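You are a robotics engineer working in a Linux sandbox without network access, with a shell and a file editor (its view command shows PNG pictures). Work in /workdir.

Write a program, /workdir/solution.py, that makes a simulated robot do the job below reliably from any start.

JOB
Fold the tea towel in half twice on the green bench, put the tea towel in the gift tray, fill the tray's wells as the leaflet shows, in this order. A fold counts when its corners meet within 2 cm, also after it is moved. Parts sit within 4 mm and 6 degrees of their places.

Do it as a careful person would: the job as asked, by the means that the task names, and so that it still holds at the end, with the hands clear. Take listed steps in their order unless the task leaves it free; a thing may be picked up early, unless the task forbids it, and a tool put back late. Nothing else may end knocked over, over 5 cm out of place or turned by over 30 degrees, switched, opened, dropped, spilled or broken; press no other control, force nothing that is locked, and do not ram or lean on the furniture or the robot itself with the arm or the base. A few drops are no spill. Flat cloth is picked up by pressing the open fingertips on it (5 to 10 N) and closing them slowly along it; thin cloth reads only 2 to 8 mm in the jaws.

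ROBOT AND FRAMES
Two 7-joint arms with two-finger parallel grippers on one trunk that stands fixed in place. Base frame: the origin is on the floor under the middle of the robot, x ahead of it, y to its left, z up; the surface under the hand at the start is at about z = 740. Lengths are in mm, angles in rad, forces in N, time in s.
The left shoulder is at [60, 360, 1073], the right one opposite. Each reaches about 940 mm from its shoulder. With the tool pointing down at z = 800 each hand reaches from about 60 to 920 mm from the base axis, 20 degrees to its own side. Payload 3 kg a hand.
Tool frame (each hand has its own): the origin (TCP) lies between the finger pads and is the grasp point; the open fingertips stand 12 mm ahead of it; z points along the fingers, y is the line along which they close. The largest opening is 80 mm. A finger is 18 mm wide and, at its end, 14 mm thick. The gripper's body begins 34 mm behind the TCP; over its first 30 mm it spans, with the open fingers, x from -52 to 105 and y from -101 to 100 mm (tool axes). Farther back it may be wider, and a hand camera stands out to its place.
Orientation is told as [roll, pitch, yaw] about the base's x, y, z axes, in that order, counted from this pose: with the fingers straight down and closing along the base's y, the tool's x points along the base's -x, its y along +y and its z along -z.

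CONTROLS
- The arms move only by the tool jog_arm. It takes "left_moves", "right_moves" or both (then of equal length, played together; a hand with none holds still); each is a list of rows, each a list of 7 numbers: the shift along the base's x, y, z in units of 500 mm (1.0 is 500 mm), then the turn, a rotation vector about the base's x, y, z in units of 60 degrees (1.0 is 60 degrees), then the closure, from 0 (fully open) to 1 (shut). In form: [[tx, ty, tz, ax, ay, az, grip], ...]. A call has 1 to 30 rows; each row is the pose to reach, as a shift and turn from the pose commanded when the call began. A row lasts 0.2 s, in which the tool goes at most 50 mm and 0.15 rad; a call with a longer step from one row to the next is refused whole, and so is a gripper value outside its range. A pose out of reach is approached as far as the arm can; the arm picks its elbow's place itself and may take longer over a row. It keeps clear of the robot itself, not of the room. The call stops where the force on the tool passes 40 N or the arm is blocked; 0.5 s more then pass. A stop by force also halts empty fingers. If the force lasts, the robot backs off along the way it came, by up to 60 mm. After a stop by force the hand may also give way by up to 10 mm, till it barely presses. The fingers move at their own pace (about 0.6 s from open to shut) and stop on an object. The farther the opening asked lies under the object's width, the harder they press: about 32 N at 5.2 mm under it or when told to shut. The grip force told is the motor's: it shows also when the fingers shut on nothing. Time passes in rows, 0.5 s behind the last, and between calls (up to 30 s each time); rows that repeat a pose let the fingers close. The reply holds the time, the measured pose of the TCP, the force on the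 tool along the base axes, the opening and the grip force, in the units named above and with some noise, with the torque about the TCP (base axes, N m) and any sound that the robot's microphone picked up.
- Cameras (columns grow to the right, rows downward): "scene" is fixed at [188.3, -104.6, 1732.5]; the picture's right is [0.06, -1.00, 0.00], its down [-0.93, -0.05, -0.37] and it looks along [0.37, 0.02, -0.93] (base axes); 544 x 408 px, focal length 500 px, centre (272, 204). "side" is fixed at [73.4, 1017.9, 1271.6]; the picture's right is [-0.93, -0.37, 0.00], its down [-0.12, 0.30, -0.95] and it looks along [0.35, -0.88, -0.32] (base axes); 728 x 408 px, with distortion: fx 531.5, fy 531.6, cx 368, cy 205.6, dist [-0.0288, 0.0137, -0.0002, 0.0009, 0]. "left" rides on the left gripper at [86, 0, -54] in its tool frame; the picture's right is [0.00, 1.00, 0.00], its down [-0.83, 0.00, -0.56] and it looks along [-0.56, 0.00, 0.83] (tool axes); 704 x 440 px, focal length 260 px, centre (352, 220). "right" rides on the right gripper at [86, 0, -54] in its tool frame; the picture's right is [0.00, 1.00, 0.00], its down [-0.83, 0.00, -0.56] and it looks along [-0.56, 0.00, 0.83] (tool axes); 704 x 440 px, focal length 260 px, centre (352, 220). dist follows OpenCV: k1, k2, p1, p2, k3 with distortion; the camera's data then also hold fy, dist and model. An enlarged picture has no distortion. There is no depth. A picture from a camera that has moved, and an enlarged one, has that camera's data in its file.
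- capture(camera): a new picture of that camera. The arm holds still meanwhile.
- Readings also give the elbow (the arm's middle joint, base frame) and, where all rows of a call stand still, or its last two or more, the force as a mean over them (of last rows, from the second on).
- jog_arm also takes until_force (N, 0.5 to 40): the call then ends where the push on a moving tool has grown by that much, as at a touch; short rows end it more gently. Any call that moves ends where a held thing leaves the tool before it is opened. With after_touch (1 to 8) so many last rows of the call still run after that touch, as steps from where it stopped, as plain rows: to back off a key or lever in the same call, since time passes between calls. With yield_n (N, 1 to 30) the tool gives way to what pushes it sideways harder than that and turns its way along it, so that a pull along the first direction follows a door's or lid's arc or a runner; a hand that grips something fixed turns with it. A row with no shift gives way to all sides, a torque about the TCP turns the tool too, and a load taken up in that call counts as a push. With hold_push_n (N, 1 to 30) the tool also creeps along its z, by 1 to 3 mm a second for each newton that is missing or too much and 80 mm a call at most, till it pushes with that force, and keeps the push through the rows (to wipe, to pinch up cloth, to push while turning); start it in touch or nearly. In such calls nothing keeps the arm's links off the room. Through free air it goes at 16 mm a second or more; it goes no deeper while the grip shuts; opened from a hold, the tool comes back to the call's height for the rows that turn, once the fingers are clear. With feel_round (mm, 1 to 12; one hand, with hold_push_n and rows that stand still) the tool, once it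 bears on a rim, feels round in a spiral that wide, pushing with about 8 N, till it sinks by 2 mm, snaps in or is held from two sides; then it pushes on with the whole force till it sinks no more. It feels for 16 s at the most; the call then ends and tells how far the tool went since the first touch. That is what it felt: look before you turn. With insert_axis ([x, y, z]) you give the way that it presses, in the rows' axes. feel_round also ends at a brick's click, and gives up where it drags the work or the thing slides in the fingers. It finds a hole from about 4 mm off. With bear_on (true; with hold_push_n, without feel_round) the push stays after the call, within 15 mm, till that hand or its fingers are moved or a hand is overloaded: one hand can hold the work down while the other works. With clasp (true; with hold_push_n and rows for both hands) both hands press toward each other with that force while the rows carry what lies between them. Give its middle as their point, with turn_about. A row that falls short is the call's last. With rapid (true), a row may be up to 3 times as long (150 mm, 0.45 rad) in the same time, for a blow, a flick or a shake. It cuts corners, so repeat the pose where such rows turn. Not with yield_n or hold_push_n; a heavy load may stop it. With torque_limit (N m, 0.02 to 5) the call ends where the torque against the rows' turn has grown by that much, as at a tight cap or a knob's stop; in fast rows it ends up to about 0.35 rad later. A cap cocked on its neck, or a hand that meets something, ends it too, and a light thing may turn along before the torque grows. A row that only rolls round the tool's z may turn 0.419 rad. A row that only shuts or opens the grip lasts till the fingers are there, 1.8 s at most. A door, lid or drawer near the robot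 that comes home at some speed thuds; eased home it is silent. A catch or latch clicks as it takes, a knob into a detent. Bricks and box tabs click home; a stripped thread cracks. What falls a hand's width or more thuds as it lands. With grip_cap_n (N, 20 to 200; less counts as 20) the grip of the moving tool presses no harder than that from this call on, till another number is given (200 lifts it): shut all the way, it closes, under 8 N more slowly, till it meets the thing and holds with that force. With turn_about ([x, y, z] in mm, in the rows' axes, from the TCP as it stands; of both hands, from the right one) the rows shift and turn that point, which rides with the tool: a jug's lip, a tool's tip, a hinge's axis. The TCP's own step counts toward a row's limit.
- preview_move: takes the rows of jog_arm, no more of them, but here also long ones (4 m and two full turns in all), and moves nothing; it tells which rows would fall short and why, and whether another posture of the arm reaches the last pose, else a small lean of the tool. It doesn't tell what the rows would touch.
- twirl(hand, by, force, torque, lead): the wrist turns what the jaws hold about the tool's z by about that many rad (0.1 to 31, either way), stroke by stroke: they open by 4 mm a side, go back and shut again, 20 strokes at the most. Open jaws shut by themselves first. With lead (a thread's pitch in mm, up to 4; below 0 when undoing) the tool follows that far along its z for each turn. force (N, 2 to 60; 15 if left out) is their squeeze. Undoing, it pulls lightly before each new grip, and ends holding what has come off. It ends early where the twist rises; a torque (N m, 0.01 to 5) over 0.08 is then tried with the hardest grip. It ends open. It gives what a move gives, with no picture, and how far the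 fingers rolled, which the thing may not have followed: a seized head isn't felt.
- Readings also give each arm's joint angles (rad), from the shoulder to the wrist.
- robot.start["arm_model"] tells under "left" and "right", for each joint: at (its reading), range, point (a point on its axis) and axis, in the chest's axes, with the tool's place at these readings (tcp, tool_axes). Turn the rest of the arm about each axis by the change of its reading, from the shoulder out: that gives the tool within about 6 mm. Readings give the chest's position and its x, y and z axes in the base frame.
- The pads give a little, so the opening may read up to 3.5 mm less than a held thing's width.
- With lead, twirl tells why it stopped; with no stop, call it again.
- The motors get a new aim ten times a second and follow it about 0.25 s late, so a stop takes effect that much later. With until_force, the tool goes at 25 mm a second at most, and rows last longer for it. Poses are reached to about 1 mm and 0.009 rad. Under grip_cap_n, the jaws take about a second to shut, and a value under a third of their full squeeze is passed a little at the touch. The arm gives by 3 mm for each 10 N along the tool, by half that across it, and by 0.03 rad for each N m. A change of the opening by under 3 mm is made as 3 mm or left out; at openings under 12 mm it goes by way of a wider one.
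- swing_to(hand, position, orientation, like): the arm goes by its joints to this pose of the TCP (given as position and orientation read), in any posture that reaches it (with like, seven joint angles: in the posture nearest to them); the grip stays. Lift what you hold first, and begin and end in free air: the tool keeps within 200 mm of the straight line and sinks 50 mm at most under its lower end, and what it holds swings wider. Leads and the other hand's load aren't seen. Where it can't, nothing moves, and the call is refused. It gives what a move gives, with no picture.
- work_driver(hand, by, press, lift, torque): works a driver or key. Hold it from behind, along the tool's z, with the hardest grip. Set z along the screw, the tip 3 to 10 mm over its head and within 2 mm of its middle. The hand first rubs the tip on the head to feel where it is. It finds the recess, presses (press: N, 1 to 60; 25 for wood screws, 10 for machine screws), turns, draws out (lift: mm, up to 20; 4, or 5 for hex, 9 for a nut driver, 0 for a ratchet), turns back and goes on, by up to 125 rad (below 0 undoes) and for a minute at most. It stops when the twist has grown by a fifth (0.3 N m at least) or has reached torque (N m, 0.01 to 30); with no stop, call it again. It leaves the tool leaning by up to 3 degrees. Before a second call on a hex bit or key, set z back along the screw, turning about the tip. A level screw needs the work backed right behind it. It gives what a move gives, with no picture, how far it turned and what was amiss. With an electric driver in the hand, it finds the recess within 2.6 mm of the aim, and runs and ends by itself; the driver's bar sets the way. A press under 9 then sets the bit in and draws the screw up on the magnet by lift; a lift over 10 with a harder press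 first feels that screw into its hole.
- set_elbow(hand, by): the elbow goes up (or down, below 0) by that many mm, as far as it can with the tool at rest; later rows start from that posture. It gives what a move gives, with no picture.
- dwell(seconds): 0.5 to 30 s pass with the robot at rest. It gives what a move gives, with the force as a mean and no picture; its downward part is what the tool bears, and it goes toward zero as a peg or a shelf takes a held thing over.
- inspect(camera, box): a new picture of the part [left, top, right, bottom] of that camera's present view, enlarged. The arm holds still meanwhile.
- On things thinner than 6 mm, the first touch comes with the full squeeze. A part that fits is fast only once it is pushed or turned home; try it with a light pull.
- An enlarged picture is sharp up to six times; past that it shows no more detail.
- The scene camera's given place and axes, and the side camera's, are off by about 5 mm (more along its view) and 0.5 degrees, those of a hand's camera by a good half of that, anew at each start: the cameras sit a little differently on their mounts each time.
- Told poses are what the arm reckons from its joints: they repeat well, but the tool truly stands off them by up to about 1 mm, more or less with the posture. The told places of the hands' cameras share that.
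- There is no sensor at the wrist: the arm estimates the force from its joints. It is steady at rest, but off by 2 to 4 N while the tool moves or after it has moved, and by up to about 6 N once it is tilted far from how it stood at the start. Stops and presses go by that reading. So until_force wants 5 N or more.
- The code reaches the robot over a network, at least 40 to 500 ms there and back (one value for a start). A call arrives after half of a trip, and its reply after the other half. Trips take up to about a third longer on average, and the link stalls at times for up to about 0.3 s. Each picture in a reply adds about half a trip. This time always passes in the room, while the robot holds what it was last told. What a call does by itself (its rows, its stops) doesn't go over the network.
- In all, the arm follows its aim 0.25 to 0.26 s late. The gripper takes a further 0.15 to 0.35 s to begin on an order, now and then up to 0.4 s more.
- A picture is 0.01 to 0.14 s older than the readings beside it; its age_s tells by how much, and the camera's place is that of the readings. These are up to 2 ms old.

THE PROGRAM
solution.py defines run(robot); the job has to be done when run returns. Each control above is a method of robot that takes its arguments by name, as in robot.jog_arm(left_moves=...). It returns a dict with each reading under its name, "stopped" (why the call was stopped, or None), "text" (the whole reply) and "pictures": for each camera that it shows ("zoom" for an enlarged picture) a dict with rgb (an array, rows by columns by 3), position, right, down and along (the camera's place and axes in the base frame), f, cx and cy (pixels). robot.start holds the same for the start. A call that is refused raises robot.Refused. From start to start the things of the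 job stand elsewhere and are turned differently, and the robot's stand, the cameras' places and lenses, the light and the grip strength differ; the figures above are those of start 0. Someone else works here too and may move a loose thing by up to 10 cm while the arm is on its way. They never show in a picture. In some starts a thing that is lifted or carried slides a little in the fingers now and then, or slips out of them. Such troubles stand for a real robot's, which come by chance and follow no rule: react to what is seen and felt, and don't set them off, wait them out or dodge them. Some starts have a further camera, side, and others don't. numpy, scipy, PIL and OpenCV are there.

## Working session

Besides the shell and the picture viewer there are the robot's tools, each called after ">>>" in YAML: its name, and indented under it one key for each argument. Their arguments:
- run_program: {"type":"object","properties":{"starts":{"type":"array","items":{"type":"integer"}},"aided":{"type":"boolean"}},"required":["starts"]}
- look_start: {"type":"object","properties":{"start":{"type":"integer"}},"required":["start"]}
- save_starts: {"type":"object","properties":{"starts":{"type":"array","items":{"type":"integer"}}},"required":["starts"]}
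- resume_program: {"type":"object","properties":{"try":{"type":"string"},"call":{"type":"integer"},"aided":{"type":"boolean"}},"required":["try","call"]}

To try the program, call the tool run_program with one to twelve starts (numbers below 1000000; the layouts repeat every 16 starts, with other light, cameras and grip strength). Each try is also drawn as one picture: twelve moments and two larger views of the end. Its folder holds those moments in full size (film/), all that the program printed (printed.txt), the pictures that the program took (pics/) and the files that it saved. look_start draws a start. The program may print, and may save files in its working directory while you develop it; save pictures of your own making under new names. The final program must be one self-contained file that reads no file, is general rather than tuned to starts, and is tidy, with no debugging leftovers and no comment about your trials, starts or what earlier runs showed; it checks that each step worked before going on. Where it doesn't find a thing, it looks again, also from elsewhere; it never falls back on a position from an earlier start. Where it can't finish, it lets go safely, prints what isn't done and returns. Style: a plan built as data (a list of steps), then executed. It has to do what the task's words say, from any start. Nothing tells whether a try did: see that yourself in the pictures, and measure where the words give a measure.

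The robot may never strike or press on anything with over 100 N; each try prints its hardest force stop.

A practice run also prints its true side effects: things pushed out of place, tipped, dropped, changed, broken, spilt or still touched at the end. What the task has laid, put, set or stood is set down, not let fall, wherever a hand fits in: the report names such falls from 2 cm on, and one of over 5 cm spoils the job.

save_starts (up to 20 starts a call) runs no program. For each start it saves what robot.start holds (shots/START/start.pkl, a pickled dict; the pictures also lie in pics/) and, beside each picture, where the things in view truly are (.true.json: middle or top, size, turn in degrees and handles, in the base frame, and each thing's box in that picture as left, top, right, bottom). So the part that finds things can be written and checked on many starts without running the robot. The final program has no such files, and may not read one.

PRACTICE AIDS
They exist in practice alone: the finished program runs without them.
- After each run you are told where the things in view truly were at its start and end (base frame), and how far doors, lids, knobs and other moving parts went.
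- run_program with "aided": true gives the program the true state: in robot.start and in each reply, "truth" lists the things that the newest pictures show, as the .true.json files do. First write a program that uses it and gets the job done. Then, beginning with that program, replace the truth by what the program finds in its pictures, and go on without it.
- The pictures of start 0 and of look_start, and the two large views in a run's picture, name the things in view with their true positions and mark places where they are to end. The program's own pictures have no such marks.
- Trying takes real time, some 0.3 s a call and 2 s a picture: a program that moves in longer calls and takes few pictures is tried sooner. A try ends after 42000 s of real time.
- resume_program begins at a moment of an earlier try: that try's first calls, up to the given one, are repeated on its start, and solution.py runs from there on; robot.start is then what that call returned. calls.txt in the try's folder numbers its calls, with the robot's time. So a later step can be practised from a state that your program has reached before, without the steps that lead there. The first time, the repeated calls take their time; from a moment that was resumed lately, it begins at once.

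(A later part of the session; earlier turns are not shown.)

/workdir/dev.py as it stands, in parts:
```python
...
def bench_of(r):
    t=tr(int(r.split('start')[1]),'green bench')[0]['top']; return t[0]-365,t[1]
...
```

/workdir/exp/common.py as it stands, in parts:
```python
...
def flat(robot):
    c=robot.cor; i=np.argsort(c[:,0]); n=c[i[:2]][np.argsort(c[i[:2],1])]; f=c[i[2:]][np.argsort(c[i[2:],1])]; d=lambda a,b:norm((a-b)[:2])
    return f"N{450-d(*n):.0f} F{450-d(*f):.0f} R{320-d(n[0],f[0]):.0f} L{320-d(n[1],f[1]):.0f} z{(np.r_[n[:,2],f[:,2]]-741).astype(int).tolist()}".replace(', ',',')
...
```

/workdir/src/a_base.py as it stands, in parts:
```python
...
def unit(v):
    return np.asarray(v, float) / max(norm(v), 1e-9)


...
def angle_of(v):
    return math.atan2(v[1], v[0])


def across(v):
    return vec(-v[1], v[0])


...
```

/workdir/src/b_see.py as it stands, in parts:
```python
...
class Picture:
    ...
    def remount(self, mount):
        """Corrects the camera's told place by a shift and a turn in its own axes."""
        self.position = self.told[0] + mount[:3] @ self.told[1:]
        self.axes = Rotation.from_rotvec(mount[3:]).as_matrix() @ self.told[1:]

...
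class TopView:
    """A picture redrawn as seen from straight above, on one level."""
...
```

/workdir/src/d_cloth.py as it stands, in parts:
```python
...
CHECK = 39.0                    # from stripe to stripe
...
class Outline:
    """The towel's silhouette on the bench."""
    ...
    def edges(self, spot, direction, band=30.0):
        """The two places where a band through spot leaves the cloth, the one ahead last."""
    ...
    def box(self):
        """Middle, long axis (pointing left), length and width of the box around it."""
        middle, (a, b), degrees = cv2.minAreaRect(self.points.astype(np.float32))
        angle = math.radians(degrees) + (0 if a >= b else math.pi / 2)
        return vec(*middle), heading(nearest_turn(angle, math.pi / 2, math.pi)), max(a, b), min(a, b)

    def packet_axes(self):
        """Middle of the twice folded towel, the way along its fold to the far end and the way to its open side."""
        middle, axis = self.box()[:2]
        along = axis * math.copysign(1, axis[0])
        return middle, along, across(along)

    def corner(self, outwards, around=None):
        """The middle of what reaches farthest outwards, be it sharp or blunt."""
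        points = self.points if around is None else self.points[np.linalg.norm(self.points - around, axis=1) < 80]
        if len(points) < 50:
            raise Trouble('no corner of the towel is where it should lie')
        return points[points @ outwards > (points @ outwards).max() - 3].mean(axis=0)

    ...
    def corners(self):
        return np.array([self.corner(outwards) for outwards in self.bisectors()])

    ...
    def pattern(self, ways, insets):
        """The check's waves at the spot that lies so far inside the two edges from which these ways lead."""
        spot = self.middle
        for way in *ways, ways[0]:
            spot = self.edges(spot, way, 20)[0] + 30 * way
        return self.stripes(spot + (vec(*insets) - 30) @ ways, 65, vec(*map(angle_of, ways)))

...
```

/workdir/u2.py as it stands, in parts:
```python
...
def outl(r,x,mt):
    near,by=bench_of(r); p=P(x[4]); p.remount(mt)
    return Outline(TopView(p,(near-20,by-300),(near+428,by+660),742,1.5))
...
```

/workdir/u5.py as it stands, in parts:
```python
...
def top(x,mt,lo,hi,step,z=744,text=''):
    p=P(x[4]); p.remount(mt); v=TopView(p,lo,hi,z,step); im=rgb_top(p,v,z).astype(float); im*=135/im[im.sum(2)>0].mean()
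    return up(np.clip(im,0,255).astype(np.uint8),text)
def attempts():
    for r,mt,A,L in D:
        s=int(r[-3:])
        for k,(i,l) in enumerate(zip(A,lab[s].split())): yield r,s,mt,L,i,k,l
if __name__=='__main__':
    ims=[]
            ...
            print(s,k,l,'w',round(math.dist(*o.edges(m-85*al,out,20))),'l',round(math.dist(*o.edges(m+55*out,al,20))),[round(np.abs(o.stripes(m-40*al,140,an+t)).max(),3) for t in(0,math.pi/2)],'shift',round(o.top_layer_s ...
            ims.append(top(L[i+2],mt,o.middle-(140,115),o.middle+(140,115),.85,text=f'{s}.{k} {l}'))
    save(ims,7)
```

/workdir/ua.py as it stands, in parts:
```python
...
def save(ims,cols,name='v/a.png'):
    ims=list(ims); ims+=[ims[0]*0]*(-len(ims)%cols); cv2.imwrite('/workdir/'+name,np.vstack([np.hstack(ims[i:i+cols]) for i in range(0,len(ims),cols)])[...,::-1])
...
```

View /workdir/v/a.png

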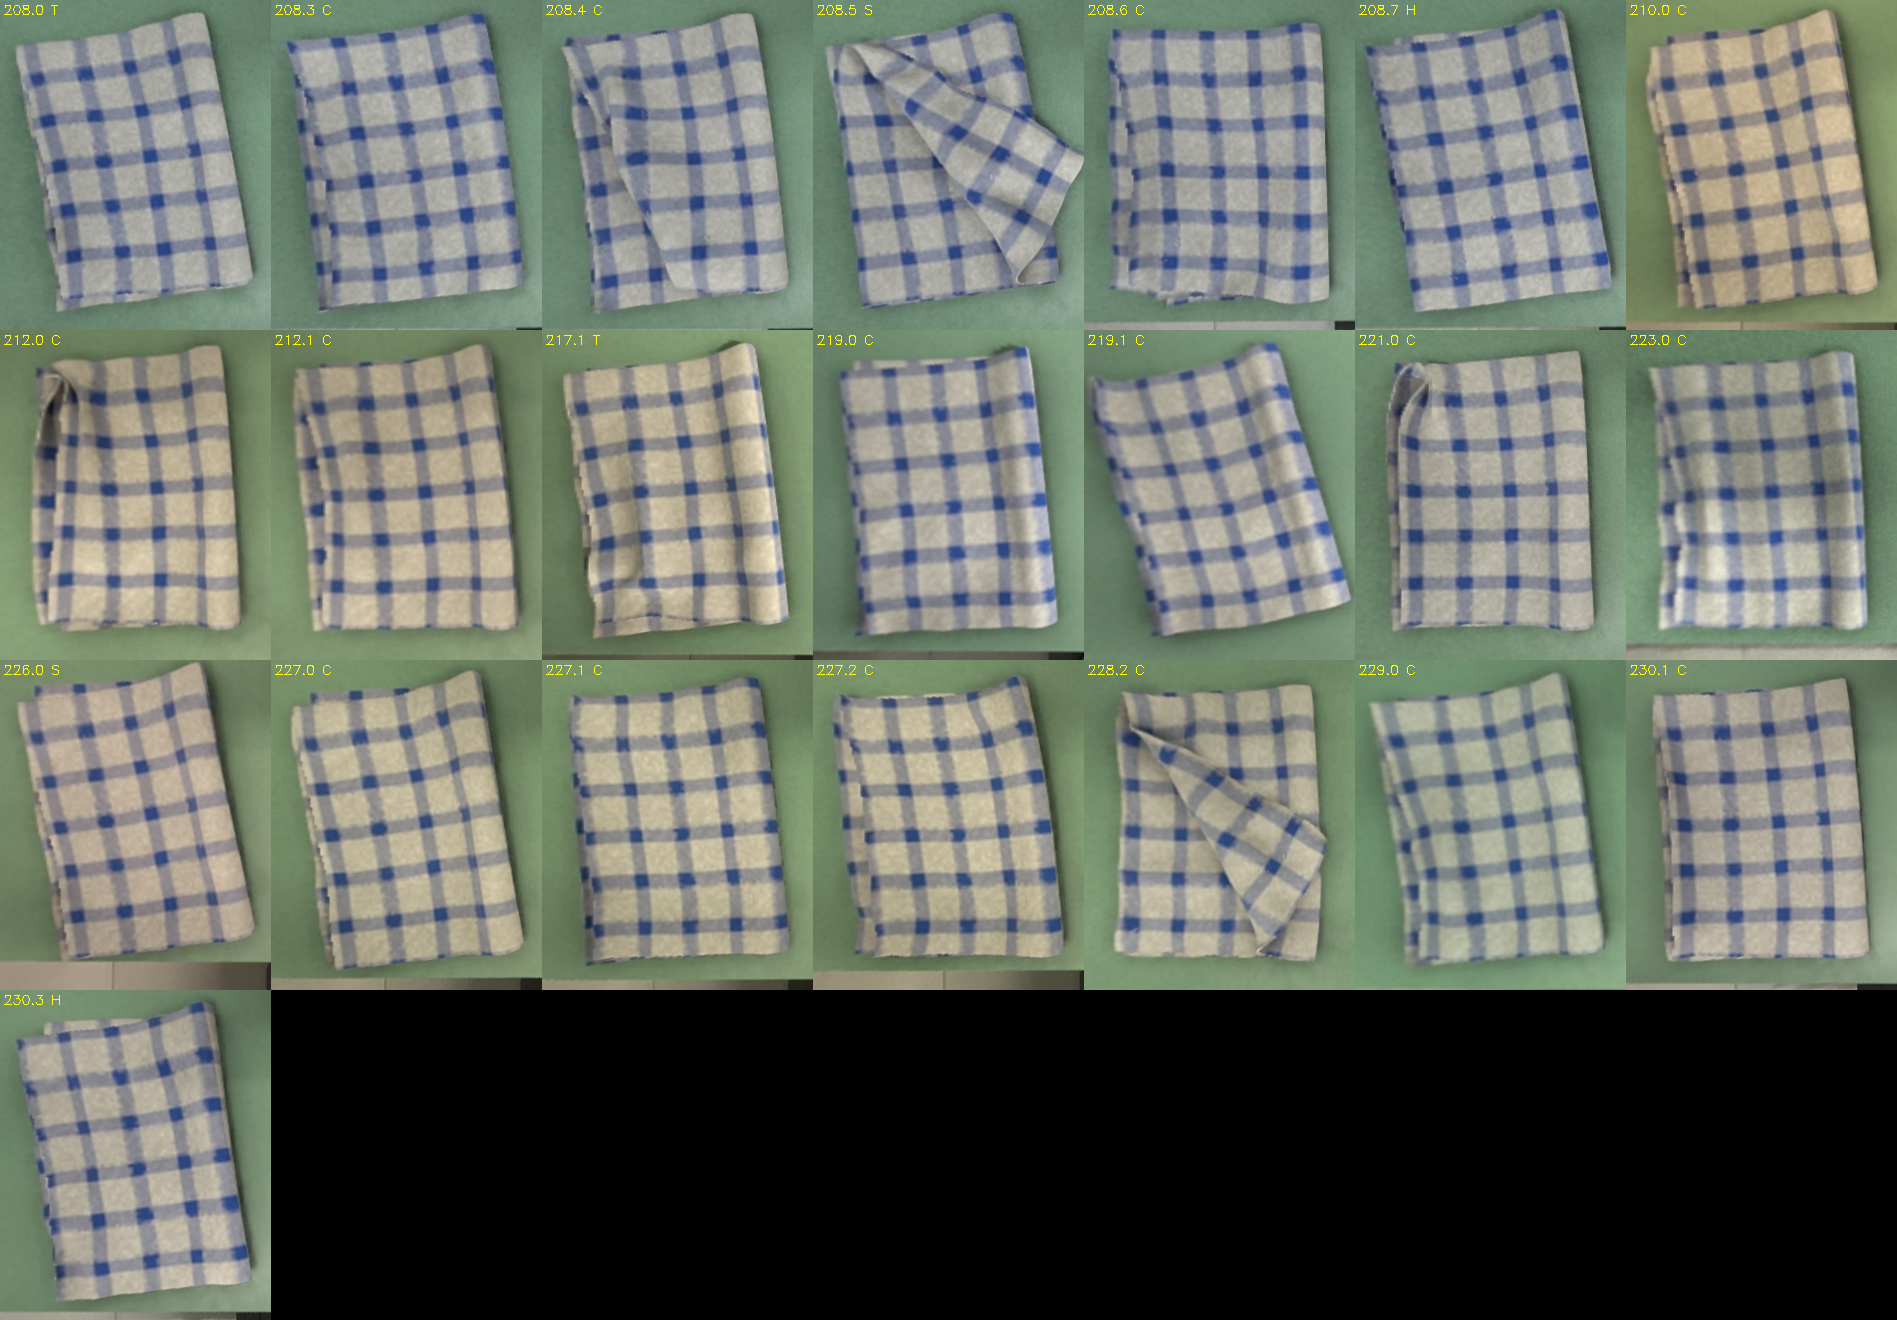

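```bash
cd /workdir; for d in runs/166_*; do echo "== ${d#runs/166_start}"; grep -E ' rake|>laid|>fold|>tray|>height' $d/printed.txt | cut -c1-70 | tr '\n' '|' | sed 's/| rake/\n rake/g'; echo; done; diff old/src_167/g_fold.py src/g_fold.py; ls old; cat exp/dbg.py | head -70; grep -n "def spied" -A32 exp/common.py exp/zig.py | cut -d- -f3- | head -60
```

```text
== 117

== 121

== 133

== 139

== 152

== 153

== 154

== 157

== 161

== 162

== 163

== 167

common_058.py
src_054
src_061
src_067
src_072
src_080
src_106
src_107
src_120
src_128
src_135
src_156
src_159
src_162
src_164
src_165
src_167
src_169

import traceback
class Spy:
    """development only: logs every call"""
    def __init__(s,robot):
        s.r=robot; s.Refused=robot.Refused; s.t=0; s.start=robot.start; s.n=0; s.log=open('log.txt','w'); s.cor=None; s.T={}; s.note(robot.start,'start')
    def note(s,l,name):
        f=lambda v:'['+' '.join(f'{x:.0f}' for x in v)+']'
        st=[x.name for x in traceback.extract_stack()[4:-2] if x.name not in('jog','move','go','call','run','picture','<lambda>','g','real_run')]
        t=f"{s.n} {name} {'>'.join(st[-3:])}"
        s.t=l.get('time',s.t)
        if 'time' in l: t+=f" t={l['time']:.0f} {l['stopped'] or ''}"+''.join(f" | {h[0]} {f(l[h+'_position'])} F{f(l[h+'_ft_force'])} w{l[h+'_width']} J{','.join(f'{x:.1f}' for x in np.array(l[h+'_joint angles'])[[0,1,2,4,6]])}" for h in ('left','right'))
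        if 'out of reach' in l.get('text',''): t+=' REACH '+' '.join(x for x in l['text'].split('\n') if 'out of reach' in x)[:200]
        tt={}
        for th in l.get('truth',[]) or []:
            tt.setdefault(th['name'],[]).append(th)
            if th['name']=='tea towel':
                c=np.array(th['own_corners'])
                if s.cor is None or np.abs(c-s.cor).max()>1: t+='\n      '+' '.join(f(x) for x in c)+f" open {th['lies_open']} top {th['top_z']}"
                s.cor=c; s.open=th['lies_open']
        s.T.update(tt)
        s.log.write(t+'\n'); s.log.flush()
    def __getattr__(s,name):
        def call(**k):
            if s.t>PAR.get('hard',1e9): raise Enough
            s.n+=1; l=getattr(s.r,name)(**k); s.note(l,name); return l
        return call
    def say(s,tag):
        c=s.cor
        t=f"#{s.n} {tag} open {s.open} z{c[:,2].astype(int)-740} sides {[round(norm(c[i]-c[(i+1)%4])) for i in range(4)]} diag {round(norm(c[0]-c[2]))} {round(norm(c[1]-c[3]))}"
        print(t); s.log.write(t+'\n'); s.log.flush()
exp/common.py:30:def spied(robot,cap=1e9):
    """development only: logs the steps against the truth"""
    robot=Spy(robot); global print
    print=lambda *a:(robot.log.write(f'## #{robot.n} {robot.t:.0f}s '+' '.join(str(x) for x in a).replace('\n','').replace('array','')+'\n'),robot.log.flush())
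    np.set_printoptions(precision=1,suppress=True); S={'last':'start'}
    def keep(t,o,tag):
        S['keep'](o,tag)
    def init(r,t,*a): S['keep']=spy_views(robot,t)
    hook(Towel,'__init__',after=init)
    true=lambda f:f(robot) if robot.cor is not None else ''
    def found(o,t):
        _,_,L,W=o.box(); print(f"{S['last']} {L:.0f}x{W:.0f} a{o.area/1440:.0f} k{max(o.fill(c,30) for c in o.corners()):.1f}".replace(', ',','),true(flat),'FLAT'*bool(o.lies_flat())); keep(t,o,S['last'])
        if robot.t>cap: raise Enough
    hook(Towel,'find',after=found)
    for n in 'open_out','turn_over','lay_afresh','shake_out','smooth','open_dog_ears': hook(Spreader,n,before=lambda *a,n=n:S.update(last=n))
    hook(Spreader,'trail',after=lambda r,s,*a:print(f" diag h{s.arms.aim['left'][1]-r[1][0][1]:.0f}")); hook(Towel,'stretch_and_lay',after=lambda r,*a:print(f' diag {r:.0f}'))
    def sized(j,fold,*a):
        S['last']=fold.split()[-1 if 'tray' in fold else 1]; o=j.outline; m,ax,L,W=o.box(); ax=ax*np.sign(ax[0]); ln=lambda p,d:round(norm(np.subtract(*o.edges(p,d,20))))
        try: more='' if 'first' in fold else f"w{ln(m-85*ax,across(ax))},{ln(m+85*ax,across(ax))} l{ln(m+55*across(ax),ax)},{ln(m-55*across(ax),ax)}"
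        except Trouble: more='?'
        print(S['last'],f'{L:.0f}x{W:.0f}',more,true(gap),np.round(m-j.relief.tray.compartment) if 'tray' in fold else ''); keep(j.towel,j.outline,S['last'])
    hook(Job,'check_size',before=sized)
    hook(Towel,'over_the_edge',before=lambda t,*a:print(' pleats',[t.arms.width(h) for h in HANDS]))
    hook(Towel,'stretch_and_lay',before=lambda t,*a:print(' pleats',[t.arms.width(h) for h in HANDS]))
    hook(Towel,'take_hold',after=lambda r,t,h,*a,**k:print(' gath',[round(t.gathered[x]) for x in h]))
    hook(Packer,'lower',after=lambda r,k,*a:print(f' lower {k.errand.part.kind.name} {r:.1f} up{k.errand.way[:,2].max()-k.errand.pick[2]:.0f}'))
    hook(Packer,'survey',after=lambda r,k:len(r.parts)==4 or print('survey only',[p.kind.name for p in r.parts]))
    return robot,S,true
def resumed(robot,near,by,cap=1e9):
    robot,S,true=spied(robot,cap); j=Job(robot); c=j.cell; c.near,c.left_edge,c.right_edge=near,by+640,by-640; c.arms.opening.update(left=80,right=80)
    T=Tray.__new__(Tray); T.strip=vec(near+170,by-382); T.along=vec(1,0); T.compartment=T.strip+(0,139); T.wells=[T.strip+(1.5-i)*WELL_PITCH*T.along for i in range(4)]
    j.tray=T; j.towel=Towel(c,T); j.spreader,j.folder=Spreader(j.towel),Folder(j.towel)
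    return robot,j,true
```

```bash
cd /workdir; for d in runs/166_*; do echo "== ${d#runs/166_start}"; grep -E '^##.*( rake|>laid|>fold|>tray)' $d/log.txt | cut -d' ' -f4- | sed 's/gap //' | cut -c1-70 | tr '\n' '|' | sed 's/| rake/\n rake/g'; echo; done; diff old/src_165/g_fold.py src/g_fold.py | cut -c1-150 | head -50
```

```text
== 117
 rake [2.9, 4.6] 376| >laid y-1,-1,-10 x2,-2,6 z1,7,18,18 GAP 21| >fold y-2,3,-5 x2,-3,3 z1,3,10,11 GAP 12| >tray y1,3,-10 x1,-1,0 z5,9,15,11 GAP 14|
== 121

== 133
 rake [3.0, 3.4] 380| >laid y-6,16,-5 x-8,-2,-3 z1,5,17,28 GAP 28| >fold y-6,29,4 x-7,-3,-6 z1,4,14,3 GAP 37| >tray y-6,32,16 x-5,9,5 z5,10,18,5 GAP 41|
== 139

== 152

== 153

== 154

== 157
 rake [3.0, 3.0] 332| >laid y-3,2,-2 x5,12,1 z1,3,2,15 GAP 17| >fold y-2,2,3 x4,10,-3 z1,4,1,9 GAP 15| >tray y0,2,0 x2,-1,-4 z5,7,6,11 GAP 7 |
== 161
 rake [3.1, 4.8] 332| >laid y1,2,-7 x0,2,7 z2,4,19,19 GAP 20| >fold y2,9,-1 x0,2,5 z2,4,11,13 GAP 13| >tray y1,3,-3 x-1,1,1 z7,9,14,14 GAP 8 |
== 162
 rake [3.1, 11.7] 428| >laid y0,-5,-206 x1,-8,115 z1,3,2,7 GAPS 2| >fold y1,-6,-199 x0,-8,118 z1,3,2,6 GAPS 2|
== 163
 rake [3.1, 3.1] 424| >laid y0,6,-18 x0,-3,-2 z1,3,3,23 GAP 31| >fold y0,6,-7 x0,-3,-4 z1,3,3,12 GAP 16| >tray y-1,-4,-21 x-1,-6,-13 z6,7,8,12 GAP 25|
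== 167
 rake [3.0, 12.2] 284| >laid y2,-9,-188 x-1,-13,122 z1,9,9,1 GAPS 8| >fold y2,-6,-164 x-2,-5,144 z1,7,7,1 GAPS 7|
43,44c43
<         ends = [outline.edges(spot, inwards, 20)[1] - (bite - 2) * inwards + 3 * across(inwards)
<                 for spot, bite in zip(spots, self.BITES)]
---
>         ends = [outline.edges(spot, inwards, 20)[1] - (bite - 3) * inwards for spot, bite in zip(spots, self.BITES)]
48c47
<         if not (towel.rake(inwards) and 3.7 - 0.2 * slack < self.arms.width('right') < 10.5 + slack):
---
>         if not (towel.rake(inwards) and 3.7 - 0.2 * slack < self.arms.width('right') < 10.5):
62c61,62
<         towel.follow(end.poses(22, -14, 0.2), end.poses(35, -26, 0.2), end.poses(80, -36), step=10, within=40, opening=80)
---
>         towel.follow(end.poses(22, -14, 0.2), end.poses(35, -26, 0.2), end.poses(80, -36),
>                      step=10, within=40, opening=80)
77c77
<         way = vec(0, SHOULDER['right'][1] + math.sqrt((REACH - 10) ** 2 - (far[0] + 30 - SHOULDER['right'][0]) ** 2) - far[1])
---
>         way = vec(0, farthest_left(far[0] + 30, REACH - 10) - far[1])
```

```bash
cd /workdir; for d in runs/16[345]_*; do grep -E '^##.*( rake|>laid|>fold|>tray)' $d/log.txt 2>/dev/null | cut -d' ' -f4- | cut -c1-70 | tr '\n' '|' | sed 's/| rake/\n rake/g' | grep '>fold' | sed "s/^/${d#runs/16}/; s/_start/:/; s/GAP //g; s/| >laid[^|]*//"; done | head -60; for v in 080 106 120 128 135 156 159; do echo "-- $v"; cat old/src_$v/*.py | sed -n '/^class Folder/,/^class [A-Z]/p' | grep -E '"""' | cut -c1-140; done
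```

```text
3:127 rake [3.0, 6.7] 328| >fold y-3,11,1 x-4,2,6 z1,2,6,8 16| >tray y-1,18,2 x-6,12,14 z5,7,11,11 26|
3:128 rake [3.0, 3.4] 328| >fold y-3,20,6 x-2,6,2 z1,4,12,4 26
3:128 rake [3.0, 8.4] 328| >fold y1,1,-6 x1,6,12 z3,4,5,19 21|
3:130 rake [2.3, 4.0] 428| >fold y4,4,-3 x0,15,11 z1,5,12,15 19|
3:131 rake [3.1, 4.2] 428| >fold y-3,3,-6 x0,1,1 z1,6,17,14 16| >tray y-1,2,-8 x0,12,9 z5,9,23,16 22|
3:132 rake [2.6, 2.9] 232| >fold y-3,-26,-204 x-1,6,116 z4,5,10,14 GAPS 3
3:132 rake [3.5, 4.5] 232| >fold y2,-3,-5 x0,-1,1 z1,4,16,15 15|
3:133 rake [3.0, 11.8] 380| >fold y-2,5,24 x0,-3,21 z1,3,5,10 34| >tray y3,7,-3 x0,4,13 z6,7,11,14 16|
3:135 rake [3.0, 5.3] 276| >fold y-2,3,-5 x1,8,5 z1,4,16,12 17| >tray y2,0,-8 x2,8,2 z5,8,22,14 19
3:135 rake [3.2, 8.3] 276| >fold y2,3,-3 x-1,1,3 z5,7,13,14 10| >tray y3,4,-7 x-2,6,4 z8,11,18,15 12|
3:137 rake [2.9, 3.1] 428| >fold y3,-4,-11 x1,7,6 z1,5,21,17 22| >tray y5,0,-6 x1,11,8 z5,9,26,22 24|
3:138 rake [3.8, 4.9] 284| >fold y2,1,0 x1,2,12 z1,2,4,12 16| >tray y0,5,-3 x0,10,11 z5,7,10,15 15|
3:139 rake [3.0, 5.1] 424| >fold y-1,-3,-11 x-1,-2,0 z1,6,6,12 16| >tray y0,2,-8 x-2,1,-1 z5,10,11,10 10
3:139 rake [2.3, 11.5] 424| >fold y3,2,-204 x2,7,114 z1,2,5,3 GAPS 4|
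3:140 rake [3.4, 4.4] 284| >fold y2,8,6 x-1,-7,-4 z1,3,12,12 15|
3:142 rake [7.0, 2.9] 376| >fold y7,6,-9 x-1,-1,14 z3,6,8,8 22
3:142 rake [3.6, 3.8] 376| >fold y-1,1,-10 x-2,3,8 z1,5,18,13 18
3:142 rake [2.9, 4.3] 376| >fold y3,3,2 x1,2,3 z1,2,4,15 14| >tray y2,-2,1 x1,3,1 z5,6,8,22 17|
4:132 rake [3.2, 5.1]| >fold y2,6,-2 x1,4,8 z1,2,5,14 15| >tray y0,7,-10 x-1,10,12 z5,6,9,11 17|
4:133 rake [3.0, 3.4]| >fold y-15,37,2 x-5,7,1 z1,3,11,6 54| >tray y-2,48,16 x-3,9,3 z5,6,17,9 53|
4:138 rake [2.9, 4.9]| >fold y1,6,3 x0,-4,1 z1,3,2,11 11| >tray y3,7,3 x0,1,3 z5,7,7,15 11|
4:142 rake [3.4, 3.4]| >fold y-4,0,-40 x-1,8,16 z3,4,16,17 45| >tray y-3,33,-34 x-2,11,1 z8,10,13,8 68|
4:144 rake [2.6, 4.1]| >fold y-1,10,4 x2,7,14 z1,3,9,10 17| >tray y2,8,-3 x0,13,14 z5,6,13,12 17|
5:152 rake [3.1, 3.9] 380| >fold y1,4,0 x0,-14,-8 z4,6,8,10 15
5:153 rake [4.3, 5.4] 428| >fold y-1,-3,-8 x1,-11,-7 z1,6,9,11 15
5:154 rake [3.9, 4.8] 280| >fold y1,6,-2 x2,-6,-2 z1,4,13,13 15| >tray y-1,-1,-4 x0,-3,-3 z5,11,19,20 16|
5:156 rake [2.4, 5.4] 288| >fold y2,1,-6 x1,-7,-6 z1,2,3,11 14| >tray y1,-3,-5 x0,-4,-8 z6,7,7,12 11|
5:158 rake [3.0, 5.1] 384| >fold y2,6,2 x1,-7,0 z3,5,7,10 10| >tray y2,4,-1 x-3,-2,0 z8,10,12,14 6 |
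5:159 rake [2.8, 5.3] 328| >fold y-3,9,4 x-2,2,5 z1,2,18,10 20|
5:161 rake [2.8, 4.5] 332| >fold y-1,4,-7 x0,-4,-5 z1,3,3,7 12| >tray y3,2,-6 x1,-1,-6 z5,9,9,13 12|
5:162 rake [2.9, 5.8] 428| >fold y-1,5,-5 x-3,-14,-9 z1,2,9,13 17| >tray y4,1,-12 x-3,-13,-15 z5,7,15,10 20|
5:163 rake [2.4, 8.4] 424| >fold y0,3,-6 x0,-5,-3 z2,3,11,11 11| >tray y1,1,-11 x-1,-4,-7 z6,8,14,16 16|
5:167 rake [3.3, 5.0] 284| >fold y-1,-1,-14 x0,0,1 z1,3,12,18 22| >tray y0,-3,-16 x-1,4,1 z6,7,17,23 23|
-- 080
    """Lifted by both ends of its middle line, the towel hangs in halves; so it is laid down again."""
        """How far the towel reaches to either side of a hand that stands on one of its ends."""
-- 106
    """Lifted by both ends of its middle line, the towel hangs in halves; so it is laid down again."""
        """The hands over both ends of the line that halves the towel's length, the right one in front."""
        """The hands over both ends of the fold that faces the tray, the left one in front."""
-- 120
    """Lifted by both ends of its middle line, the towel hangs in halves; so it is laid down again."""
        """The hands over both ends of the line that halves the towel's length, the right one in front."""
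        """A pleat in the first fold raises both layers in a ridge, which the other hand then takes."""
        """The hands over both ends of the fold that faces the tray, the left one in front."""
        """One hand lifts the closed corner; a finger of the other runs along under the fold and stands it up."""
-- 128
    """Lifted by both ends of its middle line, the towel hangs in halves; so it is laid down again."""
        """The hands over both ends of the line that halves the towel's length, the right one in front."""
        """It is left with both hems a little over the bench's edge."""
        """The hems are held beside the middle, since the fold comes to lie along the finger's side."""
        """The hands over both ends of the fold that faces the tray, the left one in front."""
        """A finger of the left hand runs along under the lifted fold and stands it up between the jaws."""
        """Takes it by the fold, the closed corner first, and draws it in over the tray's wall."""
-- 135
    """Lifted by both ends of its middle line, the towel hangs in halves; so it is laid down again."""
        """The hands over both ends of the line that halves the towel's length, the right one in front."""
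        """It is left with both hems a little over the bench's edge."""
        """The hems are held beside the middle, since the fold comes to lie along the finger's side."""
        """The left hand takes the fold where it overhangs the bench, the right one at the closed corner."""
        """Draws it in over the tray's wall by its fold."""
-- 156
    """Makes the two folds and takes the packet to the tray."""
        """The hands over both ends of the line that halves the towel's length, the right one in front."""
        """The near and the far end of a line that runs this deep inside the side that faces the tray."""
        """Lifted by both ends of its middle line, the towel hangs in halves; so it is laid down again."""
        """Rakes up the side that faces the tray; tells where the hands are and where they have to lay it."""
        """Turns one side over onto the other."""
        """One finger of each hand pins the packet while the other strokes its open side flat."""
        """Slides the packet towards the tray where its closed corner is a long reach for the right hand."""
        """A finger of the left hand runs along under the lifted fold and stands it up between the jaws."""
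        """Takes it by the fold, the closed corner first, and draws it in over the tray's wall."""
-- 159
    """Makes the two folds and takes the packet to the tray."""
        """The hands over both ends of the line that halves the towel's length, the right one in front."""
        """The near and the far end of a line that runs this deep inside the side that faces the tray."""
        """Lifted by both ends of its middle line, the towel hangs in halves; so it is laid down again."""
        """Rakes up the side that faces the tray; tells where the hands are and where they have to lay it."""
        """Turns one side over onto the other."""
        """One finger of each hand pins the packet while the other strokes its open side flat."""
        """Slides the packet towards the tray where its closed corner is a long reach for the right hand."""
        """A finger of the left hand runs along under the lifted fold and stands it up between the jaws."""
        """Takes it by the fold, the closed corner first, and draws it in over the tray's wall."""
```

```bash
cd /workdir; sed -n '/def take_side/,/def fold_again/p' old/src_156/g_fold.py; cat > u6.py <<'E'
from u5 import *
def shift(o,flat):
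    axis,(_,along,out)=flat.box()[1],o.packet_axes()
    w=o.pattern((along,-out),(56,66))/flat.pattern((axis,-across(axis)),(54,56)); return np.angle(w)*CHECK/(2*math.pi)
def meas(o,f):
    m,al,out=o.packet_axes(); sh=shift(o,f)
    return f"rot {math.degrees(angle_of(al)):3.0f} w{math.dist(*o.edges(m-85*al,out,20)):.0f},{math.dist(*o.edges(m+85*al,out,20)):.0f} l{math.dist(*o.edges(m+55*out,al,20)):.0f} sh {sh[0]:3.0f},{sh[1]:3.0f}"
if __name__=='__main__':
  ims={}
  for r,s,mt,L,i,k,l in sorted(attempts(),key=lambda a:a[-1]):
    near,by=bench_of(r); h=outl(r,L[i+1],mt); f=outl(r,L[i],mt); m,ax,ln,wd=h.box(); t=f'{s}.{k} {l:4} n{near:.0f} {ln:.0f}x{wd:.0f} rot{math.degrees(angle_of(ax))-90:3.0f} |'
    hc=h.corners()
    if l!='R':
        p=P(L[i+2][4]); p.remount(mt); o=Outline(TopView(p,(near-20,by-200),(near+428,by+500),744,1.0)); _,al,out=o.packet_axes()
        t+=meas(o,f)+f' near{(o.corner(unit(out-al))-hc[1]).round().astype(int)} far{(o.corner(unit(out+al))-hc[2]).round().astype(int)}'
        if l[0] in 'oT':
            x=[x for x in L[i+4:i+22] if 1010<x[2][2]<1025 and x[2][1]<by-300][0]; p=P(x[4]); p.remount(mt)
            t+=' | '+meas(Outline(TopView(p,(near-20,by-500),(near+428,by),748,1.0)),f)
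    print(t)
    ims.setdefault(l=='R',[]).append(top(L[i+1],mt,hc[0]-(25,25),hc[0]+(95,75),.7,text=f'{s}.{k} {l}')[:170,:142])
  save(ims[True]+ims[False],13)
E
time python u6.py
```

```text
    def take_side(self, outline):
        """Rakes up the side that faces the tray; tells where the hands are and where they have to lay it."""
        towel = self.towel
        for bites in vec(*PAR['bite']), vec(33, 39), vec(37, 46):
            inwards = outline.box()[1]
            spots = self.along_side(outline, across(inwards), (bites - 8) / 2, (20, 22))
            ends = [outline.edges(spot, inwards, 20)[1] - (bite - PAR['less']) * inwards for spot, bite in zip(spots, bites)]
            pair = Pair.through(*spots, 0.2)
            self.arms.opening.update(right=bites[0] + 8, left=bites[1] + 8)
            towel.come_down(pair, None, -PAR['tip'])
            if towel.rake(inwards):
                return pair._replace(middle=pair.middle + 20 * inwards), Pair.through(*ends, pair.lean).closer(-1)
            self.arms.set_jaws(40, *HANDS)
            self.arms.rise(60, *HANDS)
            towel.part(pair)
            outline = towel.overview(self.crease - (40, 0))
        raise Trouble('the side does not come between the fingers')

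    def fold_again(self, outline):
208.3 C    n330 331x232 rot  1 |rot   7 w175,170 l230 sh  -1,  6 near[-12  11] far[-10  36]
208.4 C    n330 335x234 rot  1 |rot   6 w168,163 l233 sh  -1, -3 near[ -9 -11] far[-8 13]
208.6 C    n330 334x233 rot  0 |rot   1 w184,182 l229 sh   1,  4 near[ 0 29] far[-8 31]
210.0 C    n430 333x231 rot  0 |rot   9 w170,168 l234 sh  -3,  4 near[-8  2] far[-14  31]
212.0 C    n230 333x231 rot  1 |rot   3 w175,161 l229 sh   3,  8 near[6 9] far[-2 10]
212.1 C    n230 332x234 rot  1 |rot   5 w176,173 l227 sh  -4,  4 near[-4 13] far[-12  27]
219.0 C    n430 334x230 rot -0 |rot   4 w168,165 l232 sh  -2, -1 near[-8  4] far[-10  21]
219.1 C    n430 334x231 rot  0 |rot  16 w169,169 l222 sh  -8,  3 near[ 5 17] far[-1 78]
221.0 C    n330 332x232 rot  1 |rot   3 w172,165 l226 sh  -1,  4 near[4 3] far[2 3]
223.0 C    n330 332x230 rot  0 |rot   2 w177,172 l224 sh  -2,  4 near[-4 19] far[-8 31]
227.0 C    n430 332x232 rot  0 |rot   8 w169,167 l236 sh  -3,  2 near[-7 -3] far[-14  31]
227.1 C    n430 332x232 rot  0 |rot   5 w173,166 l226 sh   2,  2 near[-4  5] far[-4 20]
227.2 C    n430 332x232 rot  0 |rot   6 w176,171 l222 sh  -4,  9 near[-2 25] far[-12  45]
228.2 C    n230 338x232 rot  1 |rot  -0 w173,168 l225 sh -10, -7 near[ 6 -5] far[ 0 -5]
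229.0 C    n380 330x229 rot -1 |rot   8 w170,168 l228 sh  -4,  3 near[-6  6] far[-7 42]
230.1 C    n330 331x235 rot  0 |rot   3 w173,169 l227 sh   0,  3 near[-2  6] far[-4 16]
208.7 H    n330 336x234 rot  1 |rot  11 w171,172 l233 sh  -3, -2 near[-12  -3] far[-10  42]
230.3 H    n330 335x234 rot  1 |rot   9 w167,170 l235 sh  -1, -4 near[-13  -3] far[-16  31]
208.1 R    n330 333x236 rot  0 |
208.2 R    n330 336x236 rot  0 |
211.0 R    n430 331x230 rot  1 |
215.0 R    n280 328x229 rot -0 |
215.1 R    n280 332x231 rot  0 |
217.0 R    n430 332x232 rot  0 |
224.0 R    n330 331x230 rot  0 |
226.1 R    n430 333x234 rot  0 |
226.2 R    n430 331x232 rot  0 |
228.0 R    n230 333x232 rot  0 |
228.1 R    n230 334x232 rot  1 |
230.0 R    n330 334x236 rot  1 |
230.2 R    n330 336x233 rot  2 |
208.5 S    n330 333x232 rot  0 |rot   8 w171,165 l226 sh  11, -5 near[-7 -2] far[-13  27]
226.0 S    n430 334x231 rot  0 |rot   6 w167,162 l250 sh  16, -2 near[-26   7] far[-16  33]
208.0 T    n330 336x234 rot  1 |rot   9 w166,165 l227 sh   2, -1 near[-8 -6] far[-8 30] | rot   5 w167,176 l235 sh  11,  8
217.1 T    n430 332x232 rot -1 |rot   7 w165,167 l228 sh   3, -5 near[-11   9] far[-14  34] | rot  -0 w149,162 l226 sh   4,-11
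208.8 ok   n330 335x234 rot  1 |rot  10 w168,172 l234 sh  -4, -1 near[-12  -5] far[-13  40] | rot  -0 w161,162 l238 sh   4, -1
209.0 ok   n330 332x231 rot  1 |rot   8 w168,168 l226 sh  -5,  3 near[-3  7] far[-8 34] | rot  -0 w172,158 l232 sh  -1,  3
211.1 ok   n430 330x231 rot  1 |rot   6 w171,165 l227 sh  -3,  2 near[-7  0] far[-9 17] | rot   6 w166,170 l231 sh   0, -1
214.0 ok   n330 335x234 rot  0 |rot   9 w167,170 l229 sh  -3, -6 near[-7  5] far[-6 45] | rot   1 w169,163 l235 sh   1, -6
215.2 ok   n280 330x232 rot  0 |rot   4 w168,165 l223 sh  -4, -4 near[ 0 17] far[-8 23] | rot   2 w167,162 l232 sh   0, -6
216.0 ok   n380 333x234 rot  0 |rot   8 w166,165 l229 sh  -3, -2 near[-5 -5] far[-10  26] | rot  -0 w161,155 l229 sh   1, -2
218.0 ok   n280 330x231 rot  0 |rot   6 w168,170 l231 sh  -3, -0 near[-6  6] far[-9 29] | rot   2 w166,162 l233 sh  -1, -4
213.0 ok   n380 328x230 rot  0 |rot   8 w168,166 l226 sh  -3,  3 near[-5  6] far[-4 35] | rot   1 w172,143 l233 sh  -2,  5
220.0 ok   n280 330x232 rot  0 |rot   4 w170,167 l224 sh  -1,  5 near[-3  0] far[-2  6] | rot   3 w173,159 l230 sh   1,  7
221.1 ok   n330 332x234 rot  0 |rot   1 w169,163 l223 sh   1,  3 near[-5  3] far[-9 -4] | rot   2 w169,160 l231 sh   1,  7
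222.0 ok   n380 330x230 rot  0 |rot   2 w168,169 l230 sh  -1, -2 near[ 2 15] far[-1 28] | rot   3 w164,161 l232 sh  -2, -5
223.1 ok   n330 330x231 rot  0 |rot   2 w169,162 l226 sh  -0,  1 near[-2  5] far[-6 13] | rot   5 w150,172 l237 sh   4,  4
225.0 ok   n330 331x235 rot  0 |rot   7 w169,166 l228 sh  -4,  0 near[-1  2] far[-4 27] | rot   8 w169,169 l233 sh  -1,  4
227.3 ok   n430 331x232 rot  0 |rot   4 w172,162 l232 sh  -3,  5 near[-8  8] far[0 2] | rot   2 w167,160 l238 sh   3,  4
217.2 ok23 n430 332x231 rot  0 |rot   9 w171,166 l230 sh  -4,  5 near[-12  11] far[-16  37] | rot  -0 w159,159 l236 sh   2,  3
224.1 ok25 n330 330x232 rot -1 |rot  12 w165,165 l227 sh  -2, -4 near[ 0 -7] far[-10  41] | rot   2 w161,159 l237 sh   8, -6
real	0m17.197s
user	0m22.810s
sys	0m0.652s
```

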